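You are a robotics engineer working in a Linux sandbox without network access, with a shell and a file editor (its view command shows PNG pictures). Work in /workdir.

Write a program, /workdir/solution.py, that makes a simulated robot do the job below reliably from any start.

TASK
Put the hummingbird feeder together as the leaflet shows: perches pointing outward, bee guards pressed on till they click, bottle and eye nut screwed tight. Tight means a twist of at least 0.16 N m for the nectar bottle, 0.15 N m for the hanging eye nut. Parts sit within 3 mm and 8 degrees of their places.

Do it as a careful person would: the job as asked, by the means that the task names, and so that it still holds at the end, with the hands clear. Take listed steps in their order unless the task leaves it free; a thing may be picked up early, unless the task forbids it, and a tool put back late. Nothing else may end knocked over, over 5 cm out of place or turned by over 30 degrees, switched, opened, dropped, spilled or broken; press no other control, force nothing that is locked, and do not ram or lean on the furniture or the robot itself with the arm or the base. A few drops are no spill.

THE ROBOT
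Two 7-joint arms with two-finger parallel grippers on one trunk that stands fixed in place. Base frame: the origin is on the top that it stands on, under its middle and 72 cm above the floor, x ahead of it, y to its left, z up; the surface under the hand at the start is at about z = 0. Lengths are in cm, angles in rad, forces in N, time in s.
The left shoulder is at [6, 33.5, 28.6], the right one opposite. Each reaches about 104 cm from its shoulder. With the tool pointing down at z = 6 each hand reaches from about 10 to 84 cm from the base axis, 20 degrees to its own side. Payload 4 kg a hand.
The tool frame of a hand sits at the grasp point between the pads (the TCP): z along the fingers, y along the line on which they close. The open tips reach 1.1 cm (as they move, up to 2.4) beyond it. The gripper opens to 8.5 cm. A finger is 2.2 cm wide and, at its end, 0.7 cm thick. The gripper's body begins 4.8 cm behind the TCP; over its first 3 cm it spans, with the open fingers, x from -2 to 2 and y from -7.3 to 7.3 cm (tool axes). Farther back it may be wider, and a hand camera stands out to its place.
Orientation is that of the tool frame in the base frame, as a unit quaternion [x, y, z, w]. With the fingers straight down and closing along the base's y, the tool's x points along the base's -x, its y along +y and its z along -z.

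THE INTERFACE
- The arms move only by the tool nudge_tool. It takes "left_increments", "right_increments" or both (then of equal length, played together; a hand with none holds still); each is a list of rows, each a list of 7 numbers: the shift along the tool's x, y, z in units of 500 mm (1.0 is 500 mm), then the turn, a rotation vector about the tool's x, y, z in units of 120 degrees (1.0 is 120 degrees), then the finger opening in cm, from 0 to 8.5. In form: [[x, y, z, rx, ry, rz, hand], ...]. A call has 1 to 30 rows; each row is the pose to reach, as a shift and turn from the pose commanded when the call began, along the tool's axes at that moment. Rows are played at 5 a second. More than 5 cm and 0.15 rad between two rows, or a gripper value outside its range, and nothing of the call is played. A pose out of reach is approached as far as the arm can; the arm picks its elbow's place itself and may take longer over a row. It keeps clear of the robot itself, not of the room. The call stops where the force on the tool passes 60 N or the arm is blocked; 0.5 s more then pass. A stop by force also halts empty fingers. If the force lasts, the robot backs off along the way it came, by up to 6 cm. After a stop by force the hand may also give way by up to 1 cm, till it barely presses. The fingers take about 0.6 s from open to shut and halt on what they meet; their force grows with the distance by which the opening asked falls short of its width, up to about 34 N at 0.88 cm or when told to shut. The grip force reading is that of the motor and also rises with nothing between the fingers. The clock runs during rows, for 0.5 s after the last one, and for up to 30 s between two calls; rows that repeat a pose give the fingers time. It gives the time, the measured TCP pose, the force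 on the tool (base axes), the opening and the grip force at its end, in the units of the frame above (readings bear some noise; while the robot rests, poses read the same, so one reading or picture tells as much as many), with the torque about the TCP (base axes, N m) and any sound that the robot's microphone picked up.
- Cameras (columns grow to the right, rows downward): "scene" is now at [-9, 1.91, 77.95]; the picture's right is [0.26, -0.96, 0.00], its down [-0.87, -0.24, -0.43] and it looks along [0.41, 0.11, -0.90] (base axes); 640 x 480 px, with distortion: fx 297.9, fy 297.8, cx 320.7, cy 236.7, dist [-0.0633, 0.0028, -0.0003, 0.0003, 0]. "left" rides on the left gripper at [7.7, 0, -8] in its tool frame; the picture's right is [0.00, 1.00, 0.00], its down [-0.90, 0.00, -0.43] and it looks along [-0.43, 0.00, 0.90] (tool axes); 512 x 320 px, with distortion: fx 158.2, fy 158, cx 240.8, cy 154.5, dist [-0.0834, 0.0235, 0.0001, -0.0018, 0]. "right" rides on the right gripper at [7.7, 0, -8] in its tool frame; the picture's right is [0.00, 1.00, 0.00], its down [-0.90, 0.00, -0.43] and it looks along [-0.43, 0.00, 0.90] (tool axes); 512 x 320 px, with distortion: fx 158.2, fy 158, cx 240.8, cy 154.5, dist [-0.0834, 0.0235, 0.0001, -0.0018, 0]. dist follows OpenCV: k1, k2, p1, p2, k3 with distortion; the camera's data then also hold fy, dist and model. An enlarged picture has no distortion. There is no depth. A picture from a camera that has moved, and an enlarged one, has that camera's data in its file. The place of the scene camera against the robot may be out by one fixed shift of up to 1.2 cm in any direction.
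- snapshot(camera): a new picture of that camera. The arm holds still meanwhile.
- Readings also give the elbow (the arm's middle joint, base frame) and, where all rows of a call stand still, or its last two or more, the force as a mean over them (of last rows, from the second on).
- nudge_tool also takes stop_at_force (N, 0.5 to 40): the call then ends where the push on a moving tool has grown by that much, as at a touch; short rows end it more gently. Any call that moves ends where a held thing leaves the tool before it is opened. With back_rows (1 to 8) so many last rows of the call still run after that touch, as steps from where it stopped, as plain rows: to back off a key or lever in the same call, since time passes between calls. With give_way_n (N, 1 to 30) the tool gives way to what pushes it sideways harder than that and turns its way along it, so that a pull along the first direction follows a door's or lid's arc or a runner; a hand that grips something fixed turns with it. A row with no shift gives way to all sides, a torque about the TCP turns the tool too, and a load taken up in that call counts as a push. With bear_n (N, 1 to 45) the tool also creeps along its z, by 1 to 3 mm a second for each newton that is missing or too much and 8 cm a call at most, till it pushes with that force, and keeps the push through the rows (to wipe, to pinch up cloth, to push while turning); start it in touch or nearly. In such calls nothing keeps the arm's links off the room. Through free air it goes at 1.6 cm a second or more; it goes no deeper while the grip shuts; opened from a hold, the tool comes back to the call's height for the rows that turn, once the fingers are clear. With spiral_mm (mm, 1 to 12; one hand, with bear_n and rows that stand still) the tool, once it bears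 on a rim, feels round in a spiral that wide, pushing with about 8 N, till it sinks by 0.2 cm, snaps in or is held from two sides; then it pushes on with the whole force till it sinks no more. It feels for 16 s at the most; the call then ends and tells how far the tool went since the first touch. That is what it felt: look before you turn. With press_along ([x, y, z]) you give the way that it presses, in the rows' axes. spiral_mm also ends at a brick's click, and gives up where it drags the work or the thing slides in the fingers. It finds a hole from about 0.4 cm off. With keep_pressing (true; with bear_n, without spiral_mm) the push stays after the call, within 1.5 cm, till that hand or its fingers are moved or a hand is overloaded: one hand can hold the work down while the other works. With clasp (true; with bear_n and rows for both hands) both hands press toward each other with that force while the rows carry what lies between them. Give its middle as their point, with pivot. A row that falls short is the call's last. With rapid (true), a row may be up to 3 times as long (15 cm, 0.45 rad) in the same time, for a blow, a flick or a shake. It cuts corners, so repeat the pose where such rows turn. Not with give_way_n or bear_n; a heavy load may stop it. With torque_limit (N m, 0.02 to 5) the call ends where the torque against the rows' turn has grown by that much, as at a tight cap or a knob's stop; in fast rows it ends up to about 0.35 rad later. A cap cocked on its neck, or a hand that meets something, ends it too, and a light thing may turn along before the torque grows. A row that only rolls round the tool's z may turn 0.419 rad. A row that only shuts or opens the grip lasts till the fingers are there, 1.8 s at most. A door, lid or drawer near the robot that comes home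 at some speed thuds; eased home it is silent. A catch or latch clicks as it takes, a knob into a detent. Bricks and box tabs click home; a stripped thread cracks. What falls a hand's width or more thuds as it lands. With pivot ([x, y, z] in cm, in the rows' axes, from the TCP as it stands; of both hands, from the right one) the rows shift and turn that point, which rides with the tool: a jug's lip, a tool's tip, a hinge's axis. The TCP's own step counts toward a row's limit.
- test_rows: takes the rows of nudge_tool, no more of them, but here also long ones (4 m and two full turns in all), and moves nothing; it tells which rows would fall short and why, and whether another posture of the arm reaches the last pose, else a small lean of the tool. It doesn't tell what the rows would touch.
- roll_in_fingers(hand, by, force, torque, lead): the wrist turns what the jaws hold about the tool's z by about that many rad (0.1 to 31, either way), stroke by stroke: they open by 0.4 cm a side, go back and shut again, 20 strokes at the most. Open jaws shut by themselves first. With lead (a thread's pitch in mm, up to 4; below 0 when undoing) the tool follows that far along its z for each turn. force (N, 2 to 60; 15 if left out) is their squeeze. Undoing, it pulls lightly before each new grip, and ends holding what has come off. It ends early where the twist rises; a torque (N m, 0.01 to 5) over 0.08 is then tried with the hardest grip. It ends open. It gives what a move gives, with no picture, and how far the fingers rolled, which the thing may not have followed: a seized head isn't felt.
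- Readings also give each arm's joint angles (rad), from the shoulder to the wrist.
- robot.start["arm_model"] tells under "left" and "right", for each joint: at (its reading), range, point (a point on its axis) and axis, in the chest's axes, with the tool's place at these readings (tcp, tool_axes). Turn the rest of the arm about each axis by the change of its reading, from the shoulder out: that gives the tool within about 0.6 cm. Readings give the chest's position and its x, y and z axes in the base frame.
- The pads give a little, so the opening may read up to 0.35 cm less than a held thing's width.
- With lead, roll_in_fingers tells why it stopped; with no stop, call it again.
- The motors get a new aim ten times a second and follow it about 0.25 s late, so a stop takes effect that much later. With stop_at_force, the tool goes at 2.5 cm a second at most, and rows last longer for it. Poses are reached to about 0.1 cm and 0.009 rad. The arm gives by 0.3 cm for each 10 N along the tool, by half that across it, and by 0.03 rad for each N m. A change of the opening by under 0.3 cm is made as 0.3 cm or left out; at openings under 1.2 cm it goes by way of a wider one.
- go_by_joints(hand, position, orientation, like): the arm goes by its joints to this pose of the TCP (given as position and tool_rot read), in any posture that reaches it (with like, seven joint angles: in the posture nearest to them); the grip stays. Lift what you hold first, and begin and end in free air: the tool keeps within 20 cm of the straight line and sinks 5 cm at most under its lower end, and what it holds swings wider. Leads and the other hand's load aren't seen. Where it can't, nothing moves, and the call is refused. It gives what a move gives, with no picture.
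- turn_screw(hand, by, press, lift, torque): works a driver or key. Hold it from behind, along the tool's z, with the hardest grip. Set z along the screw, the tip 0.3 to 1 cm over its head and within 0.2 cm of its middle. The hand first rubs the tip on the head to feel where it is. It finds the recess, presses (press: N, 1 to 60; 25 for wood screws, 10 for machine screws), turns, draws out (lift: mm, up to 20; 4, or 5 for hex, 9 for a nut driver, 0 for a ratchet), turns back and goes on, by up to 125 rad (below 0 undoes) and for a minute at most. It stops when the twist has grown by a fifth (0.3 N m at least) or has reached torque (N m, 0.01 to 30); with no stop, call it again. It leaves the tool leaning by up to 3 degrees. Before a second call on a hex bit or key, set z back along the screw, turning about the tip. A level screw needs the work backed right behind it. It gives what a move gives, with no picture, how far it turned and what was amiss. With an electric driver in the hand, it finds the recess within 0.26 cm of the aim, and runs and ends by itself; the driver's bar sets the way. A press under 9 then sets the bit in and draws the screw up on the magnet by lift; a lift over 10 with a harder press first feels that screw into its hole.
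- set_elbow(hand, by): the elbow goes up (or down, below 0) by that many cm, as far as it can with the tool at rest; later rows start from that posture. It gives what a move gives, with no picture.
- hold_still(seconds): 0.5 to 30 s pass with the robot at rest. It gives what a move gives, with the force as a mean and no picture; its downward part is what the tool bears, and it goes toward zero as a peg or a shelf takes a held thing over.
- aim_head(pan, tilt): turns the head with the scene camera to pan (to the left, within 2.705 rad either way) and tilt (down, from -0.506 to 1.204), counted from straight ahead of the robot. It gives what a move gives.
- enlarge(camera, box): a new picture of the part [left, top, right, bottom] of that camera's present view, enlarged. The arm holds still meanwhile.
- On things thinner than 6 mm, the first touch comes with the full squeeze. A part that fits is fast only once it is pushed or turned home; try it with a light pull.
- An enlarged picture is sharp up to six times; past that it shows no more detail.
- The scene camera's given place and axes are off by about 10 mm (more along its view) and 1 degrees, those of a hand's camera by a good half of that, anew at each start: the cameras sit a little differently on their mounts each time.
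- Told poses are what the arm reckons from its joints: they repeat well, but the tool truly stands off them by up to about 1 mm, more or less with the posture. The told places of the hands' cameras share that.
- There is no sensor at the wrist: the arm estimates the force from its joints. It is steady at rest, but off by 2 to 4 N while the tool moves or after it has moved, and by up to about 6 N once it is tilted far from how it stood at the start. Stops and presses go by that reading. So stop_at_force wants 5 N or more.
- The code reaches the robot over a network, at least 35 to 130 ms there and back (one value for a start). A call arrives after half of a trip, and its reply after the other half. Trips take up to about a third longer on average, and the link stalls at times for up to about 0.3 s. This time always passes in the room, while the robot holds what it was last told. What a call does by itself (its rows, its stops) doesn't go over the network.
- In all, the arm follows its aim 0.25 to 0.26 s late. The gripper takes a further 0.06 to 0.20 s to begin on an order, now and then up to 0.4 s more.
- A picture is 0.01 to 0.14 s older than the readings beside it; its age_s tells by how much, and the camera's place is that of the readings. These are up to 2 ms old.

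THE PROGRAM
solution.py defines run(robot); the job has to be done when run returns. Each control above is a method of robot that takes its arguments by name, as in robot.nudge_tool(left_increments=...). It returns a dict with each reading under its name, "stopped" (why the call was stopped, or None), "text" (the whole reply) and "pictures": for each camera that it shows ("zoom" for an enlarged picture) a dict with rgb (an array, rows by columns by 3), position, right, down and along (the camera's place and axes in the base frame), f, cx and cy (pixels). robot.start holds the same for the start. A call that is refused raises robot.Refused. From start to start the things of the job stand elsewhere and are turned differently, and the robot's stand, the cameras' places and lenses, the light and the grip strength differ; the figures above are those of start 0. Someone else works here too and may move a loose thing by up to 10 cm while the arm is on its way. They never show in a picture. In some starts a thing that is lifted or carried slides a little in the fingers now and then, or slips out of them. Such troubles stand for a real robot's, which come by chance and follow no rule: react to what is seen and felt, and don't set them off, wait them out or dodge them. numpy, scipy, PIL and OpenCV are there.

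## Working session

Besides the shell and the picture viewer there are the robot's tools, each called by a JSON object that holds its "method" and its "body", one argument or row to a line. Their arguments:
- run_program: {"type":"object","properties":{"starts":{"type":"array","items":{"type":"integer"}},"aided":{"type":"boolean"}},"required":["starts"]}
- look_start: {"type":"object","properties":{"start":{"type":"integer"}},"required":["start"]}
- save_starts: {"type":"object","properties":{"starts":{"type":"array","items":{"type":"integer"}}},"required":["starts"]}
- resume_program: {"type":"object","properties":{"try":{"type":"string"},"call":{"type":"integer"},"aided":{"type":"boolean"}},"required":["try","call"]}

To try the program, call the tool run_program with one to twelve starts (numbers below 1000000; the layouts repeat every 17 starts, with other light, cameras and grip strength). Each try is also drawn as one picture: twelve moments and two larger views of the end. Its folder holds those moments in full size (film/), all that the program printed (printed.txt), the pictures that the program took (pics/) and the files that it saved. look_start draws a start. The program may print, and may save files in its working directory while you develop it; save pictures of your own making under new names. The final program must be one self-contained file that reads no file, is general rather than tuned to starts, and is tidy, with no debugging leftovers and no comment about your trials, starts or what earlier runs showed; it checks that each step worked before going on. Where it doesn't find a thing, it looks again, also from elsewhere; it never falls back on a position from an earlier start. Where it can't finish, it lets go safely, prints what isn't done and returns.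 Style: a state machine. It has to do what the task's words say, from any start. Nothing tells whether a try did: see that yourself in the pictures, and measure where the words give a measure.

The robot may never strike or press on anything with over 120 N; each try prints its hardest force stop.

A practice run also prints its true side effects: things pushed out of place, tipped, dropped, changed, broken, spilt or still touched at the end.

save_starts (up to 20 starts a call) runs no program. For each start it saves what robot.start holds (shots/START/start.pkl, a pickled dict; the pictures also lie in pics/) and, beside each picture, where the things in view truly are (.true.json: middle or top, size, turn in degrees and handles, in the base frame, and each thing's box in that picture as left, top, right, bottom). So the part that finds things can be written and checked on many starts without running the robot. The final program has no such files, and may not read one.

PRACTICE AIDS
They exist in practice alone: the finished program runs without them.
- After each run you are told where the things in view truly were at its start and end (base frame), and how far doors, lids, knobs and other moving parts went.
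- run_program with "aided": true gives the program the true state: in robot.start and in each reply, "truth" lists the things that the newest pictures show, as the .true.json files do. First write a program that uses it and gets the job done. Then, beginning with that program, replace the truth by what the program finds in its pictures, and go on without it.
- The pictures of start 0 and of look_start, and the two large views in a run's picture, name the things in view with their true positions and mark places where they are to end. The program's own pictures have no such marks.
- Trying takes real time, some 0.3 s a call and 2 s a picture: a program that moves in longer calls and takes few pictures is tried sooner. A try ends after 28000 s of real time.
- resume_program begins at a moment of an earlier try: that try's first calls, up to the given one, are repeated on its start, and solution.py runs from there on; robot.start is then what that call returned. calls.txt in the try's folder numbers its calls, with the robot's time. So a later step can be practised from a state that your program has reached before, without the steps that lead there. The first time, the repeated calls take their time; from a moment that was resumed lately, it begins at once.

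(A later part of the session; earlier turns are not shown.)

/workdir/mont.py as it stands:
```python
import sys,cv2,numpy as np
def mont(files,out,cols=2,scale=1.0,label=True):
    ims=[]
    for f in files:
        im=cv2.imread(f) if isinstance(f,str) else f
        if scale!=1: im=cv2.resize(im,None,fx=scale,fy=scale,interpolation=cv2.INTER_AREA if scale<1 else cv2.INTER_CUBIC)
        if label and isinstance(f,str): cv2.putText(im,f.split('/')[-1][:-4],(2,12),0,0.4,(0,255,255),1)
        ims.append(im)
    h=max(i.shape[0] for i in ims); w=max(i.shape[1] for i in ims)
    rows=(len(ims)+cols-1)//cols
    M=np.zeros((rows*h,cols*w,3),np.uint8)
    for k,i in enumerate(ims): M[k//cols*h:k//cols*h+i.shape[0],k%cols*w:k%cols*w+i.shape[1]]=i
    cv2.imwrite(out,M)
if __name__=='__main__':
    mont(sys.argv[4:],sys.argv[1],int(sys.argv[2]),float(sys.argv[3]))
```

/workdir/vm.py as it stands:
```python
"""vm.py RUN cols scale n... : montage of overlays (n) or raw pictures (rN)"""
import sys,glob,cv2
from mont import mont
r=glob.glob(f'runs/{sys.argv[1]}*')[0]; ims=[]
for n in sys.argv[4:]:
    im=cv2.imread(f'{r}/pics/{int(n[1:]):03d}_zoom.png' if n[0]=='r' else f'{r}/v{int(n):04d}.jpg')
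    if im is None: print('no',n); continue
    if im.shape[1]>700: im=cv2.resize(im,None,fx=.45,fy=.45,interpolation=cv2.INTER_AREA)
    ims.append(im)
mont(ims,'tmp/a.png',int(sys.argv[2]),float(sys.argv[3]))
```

```bash
cd /workdir && for s in 6; do echo == $s; grep -v 'None$' runs/013_start$s/log.txt | cut -c1-150 | awk '/ screw/{p=1} p' | grep -v 'track_feeder True' | head -190; done
```

```text
== 6
[46] #202 t=394 cpu=102 w=923 screw 
     208 shut p [28.3  19.24 14.74] q7 -0.76 F [-0.3 -2.8 -0.2] T [0.36 0.02 0.02] w 5.62
     209 tot 0.60 p [28.31 19.29 14.7 ] q7 -0.18 F [-2.5  1.1  9.9] T [0.13 0.09 0.12] w 5.62
     210 tot 1.19 p [28.39 19.24 14.67] q7 0.38 F [-0.1  1.3  9.4] T [0.32 0.05 0.13] w 5.62
     211 tot 1.80 p [28.42 19.19 14.64] q7 0.96 F [-0.5 -1.6 10. ] T [ 0.41 -0.11  0.16] w 5.62
     212 tot 2.40 p [28.45 19.14 14.62] q7 1.52 F [ 0.8  0.3 11.7] T [ 0.47 -0.07  0.09] w 5.62
     213 tot 3.00 p [28.37 19.03 14.58] q7 2.07 F [ 1.2 -1.6 10. ] T [ 0.3  -0.02  0.04] w 5.62
     214 tot 3.60 p [28.26 19.03 14.59] q7 2.60 F [ 1.4 -1.   9.1] T [ 0.03 -0.06  0.09] w 5.62
     221 shut p [28.13 19.27 14.37] q7 -2.20 F [ 0.2 -1.5  0.6] T [ 0.22 -0.05  0.05] w 5.62
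     222 tot 4.28 p [28.29 19.25 14.34] q7 -1.55 F [-3.3  0.8 11.1] T [ 0.29 -0.14  0.09] w 5.62
     223 tot 4.97 p [28.38 19.1  14.31] q7 -0.91 F [1.  2.4 9.9] T [0.08 0.18 0.12] w 5.62
     224 tot 5.65 p [28.37 18.88 14.28] q7 -0.28 F [1.4 1.8 8.7] T [0.04 0.27 0.18] w 5.62
     225 tot 6.33 p [28.23 18.76 14.23] q7 0.35 F [ 2.1  0.1 10.9] T [0.21 0.32 0.08] w 5.62
     226 tot 7.02 p [27.98 18.71 14.21] q7 0.99 F [ 2.5 -0.2 12.3] T [0.1  0.41 0.06] w 5.62
     227 tot 7.70 p [27.68 18.84 14.15] q7 1.62 F [ 0.4 -3.1 10.9] T [0.32 0.27 0.04] w 5.62
   230 track_feeder False [0. 0. 0. 0. 0. 0.] s [0.6  0.22]
     235 shut p [28.   19.04 14.34] q7 -2.48 F [-0.2 -0.4  0.5] T [ 0.1  -0.01  0.02] w 5.62
     236 tot 8.38 p [28.03 18.98 14.3 ] q7 -1.84 F [-1.6  0.6  9.5] T [ 0.21 -0.02  0.1 ] w 5.62
     237 tot 9.07 p [28.05 18.82 14.27] q7 -1.19 F [-0.1  1.7 10.2] T [0.17 0.09 0.  ] w 5.62
      spun 0.04
     239 tot 9.75 p [27.98 18.66 14.24] q7 -0.55 F [ 1.3  2.  11.1] T [ 0.18 -0.21  0.16] w 5.62
      spun 0.01
     241 tot 10.43 p [27.8  18.57 14.21] q7 0.10 F [ 1.  -0.8  9.7] T [ 0.28 -0.08  0.08] w 5.62
      spun 0.02
     243 tot 11.11 p [27.56 18.56 14.19] q7 0.73 F [ 2.2 -1.6  9.8] T [ 0.29 -0.01  0.15] w 5.62
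      spun 0.03
     245 tot 11.80 p [27.3  18.73 14.13] q7 1.35 F [ 2.1  0.2 11.1] T [0.02 0.1  0.14] w 5.62
      spun 0.04
     253 shut p [28.57 18.63 14.4 ] q7 -2.58 F [ 0.8  0.2 -0.1] T [-0.07  0.11  0.09] w 5.62
     254 tot 12.48 p [28.42 18.51 14.36] q7 -1.95 F [-2.4  0.5 10.7] T [0.23 0.14 0.07] w 5.62
   255 track_feeder False [0. 0. 0. 0. 0. 0.] s [0.17 0.14]
      spun 0.40
     256 F4 still p [28.42 18.51 14.36] q7 -1.95 F [-0.2 -0.1  5. ] T [0.23 0.1  0.07] w 5.62
     257 F4 turn p [28.38 18.43 14.36] q7 -1.81 F [-0.6  0.5  2.7] T [0.1  0.06 0.17] w 5.62
     258 F4 rest p [28.38 18.43 14.36] q7 -1.81 F [-0.3  0.4  2.4] T [0.13 0.07 0.16] w 5.62
   259 track_feeder False [0. 0. 0. 0. 0. 0.] s [0.19 0.11]
      spun 0.10
     260 F8 still p [28.39 18.43 14.36] q7 -1.81 F [-1.3  1.   8. ] T [0.15 0.1  0.16] w 5.62
     261 F8 turn p [28.37 18.47 14.35] q7 -1.68 F [-1.3  0.2  8.9] T [0.07 0.17 0.14] w 5.62
     262 F8 rest p [28.37 18.47 14.35] q7 -1.68 F [-0.7  0.4  7. ] T [0.07 0.21 0.15] w 5.62
   263 track_feeder False [0. 0. 0. 0. 0. 0.] s [0.12 0.12]
      spun 0.10
     264 F12 still p [28.37 18.46 14.35] q7 -1.68 F [-1.6  0.8 11.7] T [0.09 0.2  0.15] w 5.62
     265 F12 turn p [28.35 18.44 14.34] q7 -1.54 F [-1.7  0.9 12.8] T [ 0.16  0.22 -0.01] w 5.62
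     266 F12 rest p [28.36 18.44 14.34] q7 -1.54 F [-1.7  0.8 12.6] T [ 0.18  0.22 -0.01] w 5.62
   267 track_feeder False [0. 0. 0. 0. 0. 0.] s [0.15 0.1 ]
      spun 0.00
     268 F18 still p [28.36 18.43 14.34] q7 -1.54 F [-2.4  1.2 17.9] T [ 0.21  0.24 -0.03] w 5.62
     269 F18 turn p [28.32 18.49 14.33] q7 -1.40 F [-3.2  3.4 18.6] T [0.19 0.04 0.08] w 5.62
     270 F18 rest p [28.32 18.48 14.33] q7 -1.40 F [-3.3  3.3 18.6] T [0.21 0.03 0.08] w 5.62
   271 track_feeder False [0. 0. 0. 0. 0. 0.] s [0.16 0.12]
      spun 0.10
     272 F4 still p [28.35 18.4  14.33] q7 -1.40 F [-0.8 -1.1  4.3] T [0.18 0.   0.05] w 5.62
     273 F4 turn p [28.29 18.4  14.32] q7 -1.25 F [-0.2  1.2  4.3] T [0.15 0.04 0.02] w 5.62
     274 F4 rest p [28.29 18.4  14.32] q7 -1.25 F [-0.6  0.5  4.2] T [ 0.11  0.07 -0.01] w 5.62
   275 track_feeder False [0. 0. 0. 0. 0. 0.] s [0.13 0.08]
      spun 0.20
     276 F8 still p [28.29 18.39 14.32] q7 -1.25 F [-1.   1.1  7. ] T [0.13 0.07 0.01] w 5.62
     277 F8 turn p [28.22 18.48 14.31] q7 -1.10 F [-1.6  0.6  6.6] T [0.2  0.03 0.13] w 5.62
     278 F8 rest p [28.28 18.41 14.3 ] q7 -1.11 F [-1.9  1.   9. ] T [0.23 0.05 0.03] w 5.62
   279 track_feeder False [0. 0. 0. 0. 0. 0.] s [0.14 0.12]
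      spun 0.20
     280 F12 still p [28.28 18.4  14.3 ] q7 -1.11 F [-2.5  1.2 11.8] T [0.25 0.07 0.02] w 5.62
     281 F12 turn p [28.26 18.46 14.29] q7 -0.97 F [-1.9  3.2 13.4] T [0.1  0.05 0.06] w 5.62
     282 F12 rest p [28.27 18.45 14.29] q7 -0.97 F [ 0.1  2.6 12.6] T [0.18 0.09 0.06] w 5.62
   283 track_feeder False [0. 0. 0. 0. 0. 0.] s [0.15 0.12]
      spun 0.20
     284 F18 still p [28.27 18.44 14.29] q7 -0.98 F [-0.9  3.1 18.1] T [0.21 0.08 0.06] w 5.62
     285 F18 turn p [28.28 18.47 14.3 ] q7 -0.83 F [-0.3  2.  17.1] T [ 0.35 -0.05  0.22] w 5.62
     286 F18 rest p [28.28 18.46 14.3 ] q7 -0.83 F [-0.3  2.  17.2] T [ 0.33 -0.05  0.22] w 5.62
   287 track_feeder False [0. 0. 0. 0. 0. 0.] s [0.15 0.15]
      spun -0.05
     289 open p [28.19 18.4  13.85] q7 -0.81 F [1.6 0.3 6.6] T [0.14 0.17 0.13] w 6.62
[47] #291 t=534 cpu=120 w=1390 verify 
   293 track_feeder False [0. 0. 0. 0. 0. 0.] s [0.18 0.09]
   294 track_feeder False [0. 0. 0. 0. 0. 0.] s [0.15 0.15]
   295 seated True [-0.09 -0.05 -0.06 -0.26  0.49  0.  ] s 0.68 seen 1.00
[48] #295 t=535 cpu=124 w=1407 choose 
[49] #295 t=535 cpu=124 w=1407 look ant moat [42.43 18.48 -0.  ] tilt 0 s 0.53
[50] #302 t=553 cpu=132 w=1444 make_plan ant moat [42.34 18.44  0.13] tilt 1 s 0.68
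   transfer left seat 0 0 2.52 lean 1>0 w 5.3 open 7.1 7.1 to [28.86 18.69 15.39] tilt 0
[51] #302 t=553 cpu=135 w=1447 pick 
   306 track False [0. 0. 0. 0. 0. 0.] z 0.07 s 0.68
[52] #306 t=567 cpu=135 w=1470 look ant moat [42.34 18.44  0.13] tilt 1 s 0.68
[53] #309 t=570 cpu=137 w=1479 choose 
[54] #309 t=570 cpu=137 w=1479 look ant moat [44.82  9.09  0.1 ] tilt 0 s 0.68
[55] #313 t=574 cpu=139 w=1492 make_plan ant moat [44.93  9.07  0.02] tilt 3 s 0.71
   transfer left seat 0 0 0.26 lean 3>0 w 5.3 open 7.1 7.1 to [28.86 18.69 15.39] tilt 0
[56] #313 t=574 cpu=139 w=1492 pick 
   317 track True [-0.14 -0.05  0.04 -1.35  1.6   0.48] z 0.02 s 0.67
[57] #321 t=587 cpu=139 w=1520 carry 
   324 measure_load True [ 0.02  0.07  0.03  0.07  0.52 -0.04] s 0.58 w 5.33 y 0.11
[58] #325 t=590 cpu=141 w=1536 insert 
   328 measure_load True [-0.01 -0.    0.01 -0.11  0.03 -0.22] s 0.58 w 5.33 y 0.11
    local [-0.27 -0.02 -0.02] 0.71 0.00
   330 nudge_tool stopped in row 27 (left hand): the force on the tool changed by as much as was asked; the commanded pose now l 
    release at [-0.23  0.02  0.07]
[59] #332 t=604 cpu=142 w=1569 verify 
   335 seated True [-0.07  0.01  0.04 -0.29 -1.83 -0.  ] s 0.63 seen 0.96
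[60] #335 t=606 cpu=143 w=1576 choose 
[61] #335 t=606 cpu=143 w=1576 search 
[62] #338 t=612 cpu=144 w=1588 choose 
[63] #338 t=612 cpu=144 w=1588 look eye nut [ 45.6  -21.5    1.42] tilt 109 s 0.56
[64] #345 t=621 cpu=149 w=1609 make_plan eye nut [ 45.5  -21.4    1.61] tilt 110 s 0.73
   transfer left aside 0 0 0.25 lean 40>70 w 2.87 open 4.7 4.7 to [44. -0.  0.] tilt 0
[65] #345 t=621 cpu=150 w=1611 pick 
   350 track True [ 0.04  0.02  0.03 -0.69 -0.8  -0.22] z 0.14 s 0.76
[66] #354 t=638 cpu=151 w=1645 carry 
   358 measure_load True [ 0.21 -0.05 -0.02 -1.09  0.25  2.84] s 0.84 w 2.88 y 0.07
[67] #358 t=649 cpu=152 w=1671 set_down 
[68] #362 t=655 cpu=152 w=1685 choose 
[69] #362 t=655 cpu=152 w=1685 look eye nut [43.97 -0.12  0.  ] tilt 0 s 0.84
[70] #368 t=662 cpu=154 w=1702 make_plan eye nut [44.   -0.07  0.09] tilt 0 s 0.77
   transfer left seat 0 0 0.16 lean 0>0 w 0.47 open 2.3 2.3 to [28.93 18.7  17.42] tilt 0
[71] #368 t=662 cpu=154 w=1702 pick 
   372 track True [ 0.   -0.01  0.02 -0.17 -0.58 -0.51] z 0.09 s 0.89
[72] #376 t=674 cpu=154 w=1721 carry 
   379 measure_load True [ 0.03  0.06 -0.02  0.45  0.08  0.01] s 0.90 w 0.47 y 0.11
[73] #380 t=679 cpu=156 w=1733 insert 
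   383 measure_load True [ 0.02 -0.   -0.01  0.1   0.3   0.15] s 0.85 w 0.47 y 0.11
    local [-0.05 -0.03  0.01] 0.59 0.00
   385 nudge_tool stopped in row 7 (left hand): the force on the tool changed by as much as was asked; the commanded pose now li 
   386 nudge_tool  {'the left tool went since the first touch': [-0.27, -0.11, -0.01]}
    spiral [-0.06 -0.07  1.11] -> [-0.33 -0.19  1.11]
   388 track_feeder False [0. 0. 0. 0. 0. 0.] s [0.29 0.3 ]
   391 measure_load True [-0.    0.01 -0.03 -0.17 -0.62 -0.06] s 0.84 w 0.47 y 0.11
    local [ 0.04  0.15 -0.02] 0.31 0.00
   393 nudge_tool stopped in row 6 (left hand): the force on the tool changed by as much as was asked; the commanded pose now li 
   394 nudge_tool  {'the left tool went since the first touch': [-0.01, 0.07, -0.04]}
    spiral [-0.03 -0.06  1.21] -> [-0.03  0.07  1.15]
   396 track_feeder False [0. 0. 0. 0. 0. 0.] s [0.27 0.34]
   399 measure_load True [-0.01  0.   -0.02 -0.1  -0.37  0.01] s 0.84 w 0.47 y 0.11
    local [ 0.07  0.03 -0.02] 0.32 0.00
   401 nudge_tool stopped in row 6 (left hand): the force on the tool changed by as much as was asked; the commanded pose now li 
   402 nudge_tool  {'the left tool went since the first touch': [0.24, 0.49, 0.0]}
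    spiral [-0.02 -0.03  1.2 ] -> [0.22 0.43 1.13]
   404 track_feeder False [0. 0. 0. 0. 0. 0.] s [0.26 0.26]
TROUBLE the eye nut does not go onto its seat
[74] #404 t=753 cpu=160 w=2073 recover 
[75] #404 t=753 cpu=160 w=2073 replan 
[76] #404 t=753 cpu=160 w=2073 carry 
   405 go_by_joints stopped (left hand): the force on the tool passed its limit at 79 N (the readings are from after the stop); th {'stops so far': '1
TROUBLE the left arm was stopped on its way: stopped (left hand): the force on the tool passed its limit at 79 N (the readings are from after the stop
[77] #405 t=756 cpu=160 w=2086 recover 
[78] #405 t=756 cpu=160 w=2086 replan 
[79] #405 t=756 cpu=161 w=2086 carry 
   406 go_by_joints stopped (left hand): the force on the tool passed its limit at 100 N (the readings are from after the stop); t {'stops so far': '2
TROUBLE the left arm was stopped on its way: stopped (left hand): the force on the tool passed its limit at 100 N (the readings are from after the sto
[80] #406 t=758 cpu=161 w=2093 recover 
[81] #406 t=758 cpu=161 w=2093 replan 
[82] #406 t=758 cpu=161 w=2093 carry 
   407 go_by_joints stopped (left hand): the force on the tool passed its limit at 83 N (the readings are from after the stop); th {'stops so far': '3
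TROUBLE the left arm was stopped on its way: stopped (left hand): the force on the tool passed its limit at 83 N (the readings are from after the stop
[83] #407 t=759 cpu=161 w=2099 give_up 
   408 nudge_tool stopped in row 3 (left hand): the force on the tool changed by as much as was asked; the commanded pose now li {'stops so far': '3, 
   409 nudge_tool  {'stops so far': '3, the hardest at 100 N'}
   410 nudge_tool  {'stops so far': '3, the hardest at 100 N'}
   411 go_by_joints  {'stops so far': '3, the hardest at 100 N'}
[84] #411 t=766 cpu=161 w=2109 end 
```

```bash
cd /workdir && for s in 0 4 13; do echo == $s; grep -v 'None$' runs/013_start$s/log.txt | awk '/ screw/{p=1} /verify/{if(p&&n++>0)exit} p' | grep -v -E 'still|rest p' | sed -E 's/ q7 [-0-9.]+//; s/ w [0-9.]+$//; s/^ +//' | cut -c1-110 | awk '/spun/{printf " SPUN %s\n",$2; next} /track_feeder/{printf " | %s %s %s", $3, $(NF-1), $NF; next} {printf "\n%s",$0}' | grep -v '^$' | head -75; done
```

```text
== 0
[41] #187 t=375 cpu=101 w=815 screw  | True [0.58 0.64]
195 shut p [28.33 17.14 14.67] F [-1.2 -1.4  1.2] T [ 0.28 -0.33  0.03]
196 tot 0.68 p [28.46 17.13 14.63] F [-0.9  1.8 10.9] T [ 0.19 -0.32  0.02]
197 tot 1.37 p [28.42 16.95 14.62] F [-1.4 -2.  10.8] T [ 0.23 -0.13 -0.03]
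198 tot 2.05 p [28.36 16.84 14.59] F [ 0.2 -2.1 11.1] T [0.03 0.03 0.  ]
199 tot 2.73 p [28.16 16.89 14.55] F [-0.1 -2.1 11.3] T [ 0.   -0.37 -0.03]
200 tot 3.42 p [28.01 17.04 14.49] F [-2.1 -3.2 11.5] T [-0.13 -0.2  -0.17]
201 tot 4.11 p [27.93 17.24 14.46] F [-1.5 -4.5 11.3] T [ 0.13 -0.08 -0.15] | True [0.76 0.45]
207 shut p [27.96 17.5  14.47] F [-1.3 -0.8  1.4] T [ 0.02 -0.38  0.01]
208 tot 4.79 p [28.   17.52 14.43] F [-3.2 -2.1  9.9] T [ 0.14 -0.35 -0.05]
209 tot 5.47 p [28.01 17.52 14.41] F [-0.5 -1.4  8.3] T [ 0.22 -0.22  0.  ]
210 tot 6.15 p [28.02 17.49 14.37] F [ 0.9 -1.5 10.7] T [ 0.08 -0.16 -0.1 ]
211 tot 6.84 p [27.98 17.47 14.33] F [ 0.8 -1.9 10.1] T [-0.04 -0.28 -0.04]
212 tot 7.52 p [27.88 17.51 14.33] F [-0.5 -1.6 10.5] T [ 0.12 -0.52  0.06]
213 tot 8.20 p [27.81 17.56 14.28] F [-0.7 -2.2 10.8] T [-0.16 -0.26 -0.07] | True [0.84 0.68]
219 shut p [27.93 17.74 14.53] F [-1.4 -1.4  0. ] T [ 0.19 -0.53 -0.08]
220 tot 8.89 p [27.96 17.75 14.5 ] F [-0.8  1.  12. ] T [ 0.18 -0.18 -0.05]
221 tot 9.57 p [27.97 17.57 14.46] F [-0.8  0.9 11.6] T [-0.01 -0.13 -0.06] | True [0.8 0.66] SPUN 0.02
223 tot 10.25 p [27.91 17.51 14.42] F [ 0.6 -2.5 10.6] T [ 0.34 -0.18  0.02] | True [0.82 0.65] SPUN 0.01
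225 tot 10.93 p [27.66 17.45 14.41] F [ 0.1 -2.1 10.5] T [ 0.22 -0.4  -0.12] | True [0.86 0.67] SPUN 0.02
227 tot 11.61 p [27.47 17.59 14.37] F [ 0.8 -3.1 10.6] T [ 0.11 -0.05 -0.04] | True [0.83 0.68] SPUN 0.01
229 tot 12.30 p [27.35 17.81 14.33] F [-0.3 -3.8 12. ] T [-0.15 -0.09 -0.03] | True [0.82 0.69] SPUN -0.00
 | True [0.81 0.68]
236 shut p [27.85 17.44 14.7 ] F [-0.8 -1.1  0.7] T [ 0.13 -0.24 -0.01]
237 tot 12.98 p [27.92 17.44 14.65] F [-4.4 -0.5  9.6] T [ 0.08 -0.24 -0.01] | True [0.73 0.62] SPUN 0.04
239 tot 13.67 p [27.89 17.48 14.61] F [-2.8 -0.5  8.9] T [ 0.21 -0.27  0.01] | True [0.79 0.66] SPUN 0.04
241 tot 14.34 p [28.14 17.46 14.59] F [-0.9  1.7 12.4] T [ 0.   -0.21  0.01] | True [0.67 0.67] SPUN 0.05
243 tot 15.03 p [28.2  17.26 14.56] F [ 0.7  0.7 11.6] T [-0.13 -0.23 -0.07] | False [0.39 0.42] SPUN 0.05
245 tot 15.71 p [28.16 17.01 14.54] F [ 0.6 -0.6 11.1] T [-0.06 -0.25 -0.11] | False [0.39 0.43] SPUN 0.05
247 tot 16.39 p [27.74 16.91 14.5 ] F [ 0.9 -2.1 10.5] T [0.29 0.14 0.01] | False [0.42 0.22] SPUN 0.10
 | True [0.57 0.58]
TROUBLE the bottle does not get tight
[42] #257 t=502 cpu=116 w=1194 recover 
[43] #257 t=502 cpu=116 w=1194 verify  | False [0.06 0.07] | False [0.13 0.13] | True [0.51 0.51]
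261 seated False [ 0.79 -0.49  0.   -0.91 -1.13 -0.01] s 0.13 seen 0.83
263 seated False [-0.2  -0.37  0.   -0.97 -0.29 -0.  ] s 0.18 seen 1.00
[44] #263 t=511 cpu=121 w=1218 reject 
[45] #263 t=511 cpu=121 w=1218 look bottle [37.24 14.7   2.7 ] tilt 1 s 0.62
[46] #266 t=514 cpu=123 w=1226 choose 
[47] #266 t=514 cpu=123 w=1226 search 
[48] #269 t=519 cpu=128 w=1243 choose 
[49] #269 t=519 cpu=128 w=1243 search 
[50] #272 t=526 cpu=133 w=1263 choose 
[51] #272 t=526 cpu=133 w=1263 search 
[52] #275 t=536 cpu=136 w=1281 choose 
[53] #275 t=536 cpu=136 w=1281 resurvey 
[54] #286 t=544 cpu=145 w=1321 choose 
[55] #286 t=544 cpu=145 w=1322 search 
[56] #289 t=559 cpu=151 w=1361 choose 
[57] #289 t=559 cpu=151 w=1362 search 
[58] #292 t=568 cpu=156 w=1385 choose 
[59] #292 t=568 cpu=156 w=1385 search 
[60] #295 t=577 cpu=160 w=1411 choose 
[61] #295 t=577 cpu=160 w=1411 search 
[62] #298 t=583 cpu=168 w=1433 choose 
[63] #298 t=583 cpu=168 w=1433 search 
[64] #301 t=600 cpu=175 w=1481 choose 
[65] #301 t=600 cpu=175 w=1481 search 
[66] #304 t=610 cpu=185 w=1536 choose 
[67] #304 t=610 cpu=185 w=1536 search 
[68] #307 t=625 cpu=189 w=1586 choose 
[69] #307 t=625 cpu=189 w=1587 search 
[70] #310 t=632 cpu=199 w=1615 choose 
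[71] #310 t=632 cpu=199 w=1615 search 
[72] #313 t=645 cpu=207 w=1662 choose 
[73] #313 t=645 cpu=207 w=1662 search 
[74] #316 t=655 cpu=214 w=1695 choose 
[75] #316 t=655 cpu=214 w=1695 search 
[76] #319 t=664 cpu=220 w=1717 choose 
[77] #319 t=664 cpu=220 w=1717 resurvey 
[78] #330 t=675 cpu=227 w=1751 choose 
[79] #330 t=675 cpu=227 w=1751 search 
[80] #333 t=687 cpu=229 w=1762 choose 
[81] #333 t=687 cpu=229 w=1762 search 
[82] #336 t=693 cpu=235 w=1778 choose 
== 4
[46] #216 t=433 cpu=110 w=986 screw  | True [0.55 0.66]
223 shut p [53.73 -5.44 14.75] F [ 0.3 -0.9 -0.3] T [ 0.16 -0.08  0.24]
224 tot 0.69 p [53.82 -5.44 14.7 ] F [-1.8 -2.1 10.3] T [-0.11  0.01  0.17]
225 tot 1.38 p [53.8  -5.52 14.69] F [-1.6 -0.5 10.2] T [-0.21  0.    0.17]
226 tot 2.07 p [53.78 -5.53 14.65] F [-1.8 -2.  10.4] T [-0.03  0.05  0.17]
227 tot 2.76 p [53.69 -5.54 14.62] F [-0.2 -0.8 10. ] T [-0.15  0.23  0.01]
228 tot 3.45 p [53.64 -5.47 14.58] F [-0.7 -0.9 10.2] T [-0.05  0.06  0.08] | True [0.85 0.69]
235 shut p [53.88 -5.23 14.49] F [-0.6 -2.1  6.4] T [-0.01  0.17 -0.01]
236 tot 4.13 p [54.   -5.15 14.46] F [ 1.3  1.7 10.1] T [-0.2   0.13  0.06]
237 tot 4.81 p [54.15 -5.3  14.44] F [ 0.8 -0.3 11.2] T [-0.13  0.29  0.09]
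238 tot 5.50 p [54.23 -5.46 14.39] F [ 2.5  1.3 10. ] T [ 0.07 -0.01  0.12]
239 tot 6.18 p [54.07 -5.74 14.37] F [ 3.2  1.7 11.6] T [-0.24  0.12  0.09]
240 tot 6.86 p [53.73 -5.9  14.31] F [ 1.1 -0.1 11.1] T [-0.13  0.07  0.14]
241 tot 7.55 p [53.42 -5.83 14.29] F [ 0.  -3.7 10.7] T [ 0.1  -0.06  0.09] | True [0.84 0.61]
248 shut p [53.54 -5.23 14.52] F [ 1.5 -1.2  9.8] T [-0.01  0.2   0.05]
249 tot 8.23 p [53.61 -5.06 14.5 ] F [-0.3  1.8 10.1] T [-0.23  0.13  0.08]
250 tot 8.92 p [53.92 -5.21 14.46] F [-0.2  1.2 10.5] T [-0.18  0.    0.06]
251 tot 9.60 p [54.13 -5.53 14.44] F [1.9 2.5 9.8] T [-0.24  0.33  0.11] | True [0.65 0.71] SPUN -0.05
253 tot 10.29 p [54.08 -5.88 14.41] F [2.5 1.1 9.4] T [-0.08  0.02  0.15] | True [0.77 0.72] SPUN 0.01
255 tot 10.97 p [53.73 -6.27 14.36] F [ 2.9 -0.7  9.9] T [0.09 0.09 0.03] | True [0.58 0.69] SPUN -0.01
257 tot 11.66 p [53.27 -6.35 14.35] F [ 1.6 -1.8 10. ] T [ 0.12 -0.18  0.09] | True [0.82 0.64] SPUN 0.01
 | True [0.8 0.64]
265 shut p [54.46 -5.26 14.53] F [ 0.5 -0.9 12. ] T [-0.15  0.13  0.12]
266 tot 12.34 p [54.48 -5.19 14.5 ] F [1.3 3.6 9.1] T [0.02 0.04 0.06] | False [0.21 0.18] SPUN 0.05
268 tot 13.02 p [54.62 -5.46 14.46] F [ 0.4  2.4 10.1] T [0.1  0.18 0.08] | False [0.26 0.17] SPUN 0.00
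270 tot 13.71 p [54.76 -5.71 14.43] F [1.2 1.1 9.9] T [0.11 0.01 0.1 ] | False [0.22 0.15] SPUN 0.05
272 tot 14.39 p [54.54 -6.06 14.41] F [2.7 1.6 9.8] T [0.11 0.1  0.02] | False [0.46 0.16] SPUN -0.05
274 tot 15.07 p [54.16 -6.28 14.35] F [ 1.9 -1.8  8.8] T [0.3  0.09 0.13] | False [0.4 0.2] SPUN -0.05
276 tot 15.76 p [53.65 -6.11 14.32] F [-0.4 -2.1 10.9] T [ 0.21 -0.12  0.03] | True [0.86 0.58] SPUN 0.05
 | True [0.85 0.57]
283 shut p [53.8  -5.   14.51] F [-1.  -0.5  9.1] T [-0.03 -0.03  0.  ]
284 tot 16.44 p [53.88 -4.88 14.48] F [-2.5  1.6 10.1] T [-0.19 -0.14  0.15] | False [0.69 0.32] SPUN -0.05
286 tot 17.13 p [54.34 -5.13 14.47] F [ 2.2  1.1 10.1] T [-0.16  0.35  0.05] | True [0.9 0.72] SPUN -0.02
288 tot 17.81 p [54.36 -5.53 14.44] F [1.8 2.6 9.5] T [0.   0.39 0.18] | False [0.63 0.18] SPUN 0.05
290 tot 18.49 p [54.29 -5.92 14.42] F [2.4 1.8 9.8] T [0.08 0.07 0.19] | True [0.72 0.72] SPUN 0.03
292 tot 19.18 p [53.8  -6.19 14.38] F [ 2.8  0.7 10.4] T [0.07 0.01 0.05] | True [0.88 0.71] SPUN 0.05
294 tot 19.86 p [53.17 -6.14 14.36] F [ 1.7 -1.9 10. ] T [-0.07 -0.04  0.09] | True [0.84 0.69] SPUN 0.05
 | False [0.36 0.22] | True [0.6 0.6]
303 shut p [54.21 -5.25 14.52] F [ 1.6 -0.8 12.5] T [-0.14  0.02  0.15]
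304 tot 20.54 p [54.22 -5.14 14.49] F [2.2 2.6 9.3] T [-0.25  0.08  0.03] | False [0.24 0.18] SPUN 0.05
306 tot 21.22 p [54.38 -5.17 14.46] F [-0.3  3.5 10.9] T [-0.39  0.08  0.23] | False [0.23 0.22] SPUN 0.05
308 tot 21.90 p [54.6  -5.58 14.44] F [0.8 2.9 9.5] T [-0.1   0.3   0.05] | False [0.15 0.15] SPUN 0.15
311 F4 turn p [54.47 -5.78 14.45] F [-0.4 -0.7  5.2] T [-0.05 -0.01  0.02] | False [0.17 0.15] SPUN 0.05
315 F8 turn p [54.5  -5.79 14.44] F [ 1.3 -0.1  7. ] T [-0.1   0.2   0.06] | False [0.16 0.14] SPUN 0.05
319 F12 turn p [54.51 -5.79 14.41] F [ 0.2 -0.4 12. ] T [0.09 0.08 0.03] | False [0.11 0.11] SPUN 0.05
323 F18 turn p [54.54 -5.81 14.4 ] F [ 1.1  0.  17.8] T [-0.12  0.17  0.09] | False [0.07 0.08] SPUN 0.15
327 F4 turn p [54.2  -5.94 14.41] F [-1.2 -1.2  5. ] T [ 0.18 -0.05  0.21] | False [0.09 0.12] SPUN 0.10
331 F8 turn p [54.22 -5.97 14.4 ] F [1.2 0.2 7.5] T [-0.12  0.13  0.13] | False [0.1 0.11] SPUN 0.05
335 F12 turn p [54.24 -5.99 14.39] F [ 1.4 -1.  11.6] T [0.02 0.07 0.12] | False [0.1 0.1] SPUN 0.10
339 F18 turn p [54.25 -6.03 14.36] F [ 1.9 -2.  17.5] T [-0.08  0.3   0.17] | False [0.1 0.09] SPUN 0.00
343 open p [54.25 -6.   14.34] F [ 2.  -1.8 17. ] T [0.04 0.26 0.14]
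[47] #345 t=634 cpu=141 w=1743 verify  | False [0.1 0.1] | False [0.19 0.19] | True [0.65 0.65]
349 seated True [-0.03 -0.1   0.03  0.12 -0.55 -0.  ] s 0.72 seen 1.00
[48] #349 t=635 cpu=144 w=1752 choose 
[49] #349 t=635 cpu=144 w=1752 look ant moat [26.   19.49  0.01] tilt 0 s 0.52
[50] #354 t=643 cpu=146 w=1761 make_plan ant moat [26.08 19.43 -0.04] tilt 3 s 0.69
transfer right seat 0 0 1.80 lean 3>0 w 5.3 open 7.1 7.1 to [54.   -6.06 15.41] tilt 0
[51] #354 t=643 cpu=148 w=1763 pick 
358 track True [-0.03 -0.01 -0.01 -0.15 -0.27  0.79] z -0.17 s 0.57
[52] #362 t=657 cpu=148 w=1786 carry 
366 measure_load True [-0.14  0.16 -0.05  0.04 -0.44 -0.11] s 0.52 w 5.36 y 0.07 | True [0.72 0.72]
[53] #367 t=663 cpu=150 w=1804 insert 
370 measure_load True [-0.02 -0.    0.01  0.   -0.09 -0.02] s 0.53 w 5.36 y 0.07
local [ 0.21  0.21 -0.01] 0.23 0.00
372 nudge_tool stopped in row 25 (right hand): the force on the tool changed by as much as was asked; the comm
373 nudge_tool  {'the right tool went since the first touch': [-0.32, -0.04, -0.03]}
spiral [0.04 0.06 0.56] -> [-0.27 -0.01  0.52] | True [0.88 0.44]
378 measure_load True [ 0.02 -0.03  0.02  0.48 -1.19  0.09] s 0.58 w 5.36 y 0.04
local [ 0.17  0.   -0.01] 0.00 0.00
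380 nudge_tool stopped in row 25 (right hand): the force on the tool changed by as much as was asked; the comm
381 nudge_tool  {'the right tool went since the first touch': [0.01, 0.04, -0.02]}
spiral [ 0.1  -0.04  0.5 ] -> [0.11 0.01 0.48] | True [0.63 0.63]
386 measure_load True [-0.01 -0.01 -0.02  0.19 -0.49 -0.  ] s 0.57 w 5.36 y 0.04
local [0.01 0.09 0.01] 0.00 0.00
388 nudge_tool stopped in row 25 (right hand): the force on the tool changed by as much as was asked; the comm
== 13
```

```bash
cd /workdir && python vm.py 013_start6 3 0.9 206 230 238 246 255 287 293 294 295
```

```text
(no output)
```

View /workdir/tmp/a.png

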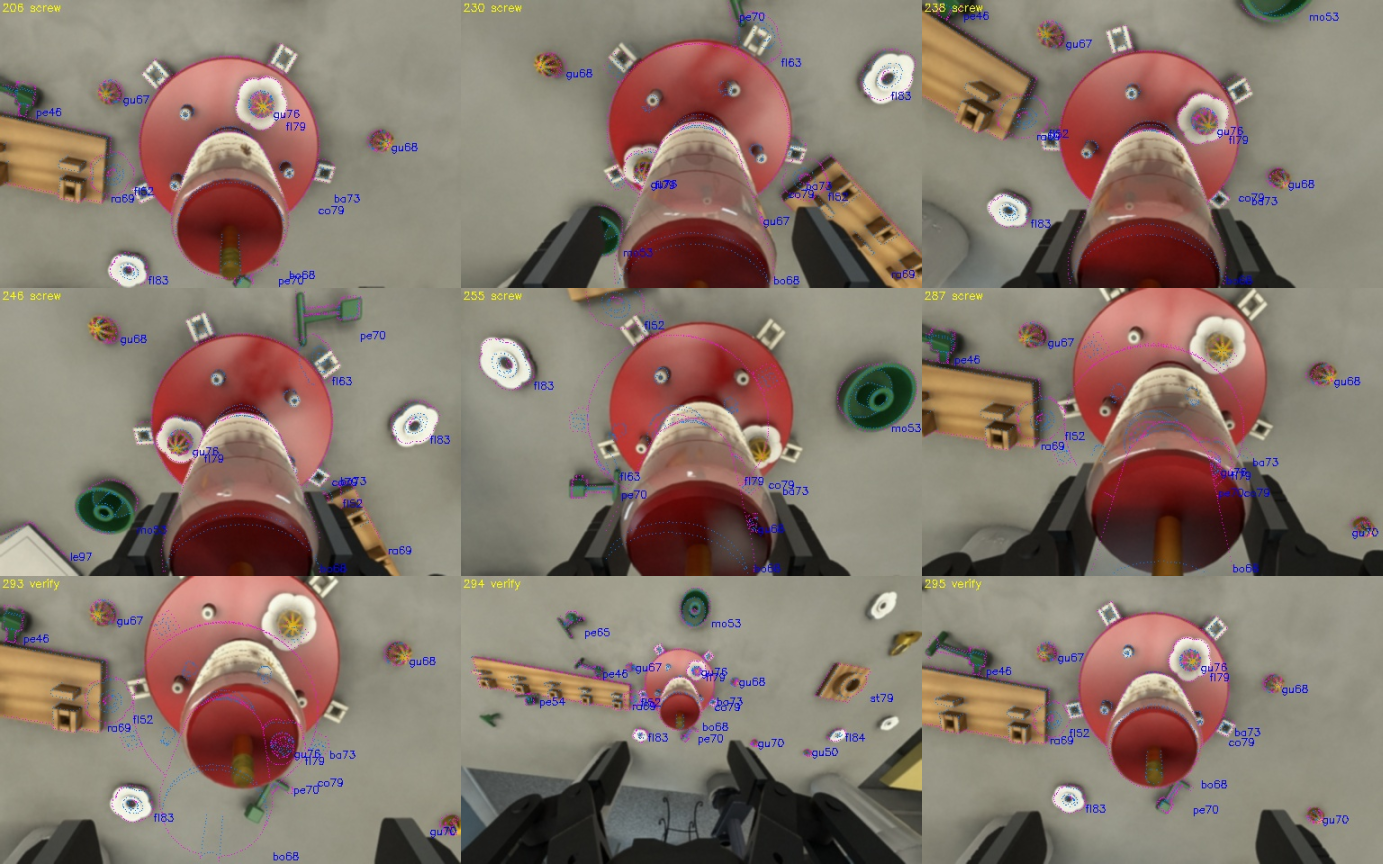

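```bash
cd /workdir && grep -v 'None$' runs/013_start4/log.txt | cut -c1-150 | grep -A22 'make_plan bottle' | head -24;  grep -v 'None$' runs/013_start6/log.txt | cut -c1-150 | grep -A22 'make_plan bottle' | grep -E 'release|spiral|seated'; python vm.py 013_start4 4 0.75 215 221 231 244 252 258 261 267 277 280 295 349
```

```text
[36] #176 t=338 cpu=95 w=744 make_plan bottle [39.42  0.48  2.45] tilt 88 s 0.64
   transfer right seat 0 0 5.36 lean 38>50 w 5.6 open 7.4 7.4 to [53.16 -5.29  2.01] tilt 0
[37] #176 t=338 cpu=100 w=751 pick 
   182 track False [0. 0. 0. 0. 0. 0.] z -0.21 s 0.64
[38] #182 t=359 cpu=101 w=787 look bottle [39.42  0.48  2.45] tilt 88 s 0.64
[39] #187 t=369 cpu=105 w=813 choose 
[40] #187 t=369 cpu=105 w=813 look bottle [44.64  5.71  2.23] tilt 87 s 0.68
[41] #190 t=375 cpu=106 w=825 make_plan bottle [44.73  5.55  2.89] tilt 92 s 0.67
   transfer right seat 0 0 0.63 lean 32>60 w 5.6 open 7.4 7.4 to [53.16 -5.29  2.01] tilt 0
[42] #190 t=375 cpu=107 w=826 pick 
   195 track True [ 0.07  0.12 -0.41 -0.22  2.85  0.51] z -0.27 s 0.64
[43] #199 t=392 cpu=108 w=861 carry 
   204 measure_load True [-0.19 -0.01  0.1  -0.04 -1.76  0.02] s 0.63 w 5.48 y 0.04
   205 track_feeder True [ 0.11  0.13 -0.02 -0.05 -0.   -0.51] s [0.95 0.51]
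[44] #205 t=404 cpu=109 w=898 insert 
   208 measure_load True [ 0.02 -0.01  0.1   0.09 -0.08 -0.08] s 0.65 w 5.48 y 0.05
    local [-0.   -0.14  0.02] 0.79 0.59
   210 nudge_tool stopped in row 11 (right hand): the force on the tool changed by as much as was asked; the commanded pose now  
   211 nudge_tool  {'the right tool went since the first touch': [0.41, -0.28, -0.46]}
    spiral [ 0.06 -0.1   1.17] -> [ 0.54 -0.67  0.71]
    release at [ 0.54 -0.67  0.71]
[45] #213 t=432 cpu=110 w=981 verify 
   215 track_feeder True [ 0.48 -0.21  0.    0.1  -0.25  1.48] s [0.52 0.48]
   216 seated True [-0.1   0.09 -0.04 -0.21  0.12 -0.  ] s 0.54 seen 0.94
    release at [-0.07 -0.01  0.59]
   199 seated False [ 0.21  0.36  0.03 -0.53  0.09 -0.  ] s 0.59 seen 0.97
   202 seated True [-0.22 -0.07 -0.05  0.05  0.97 -0.  ] s 0.69 seen 1.00
```

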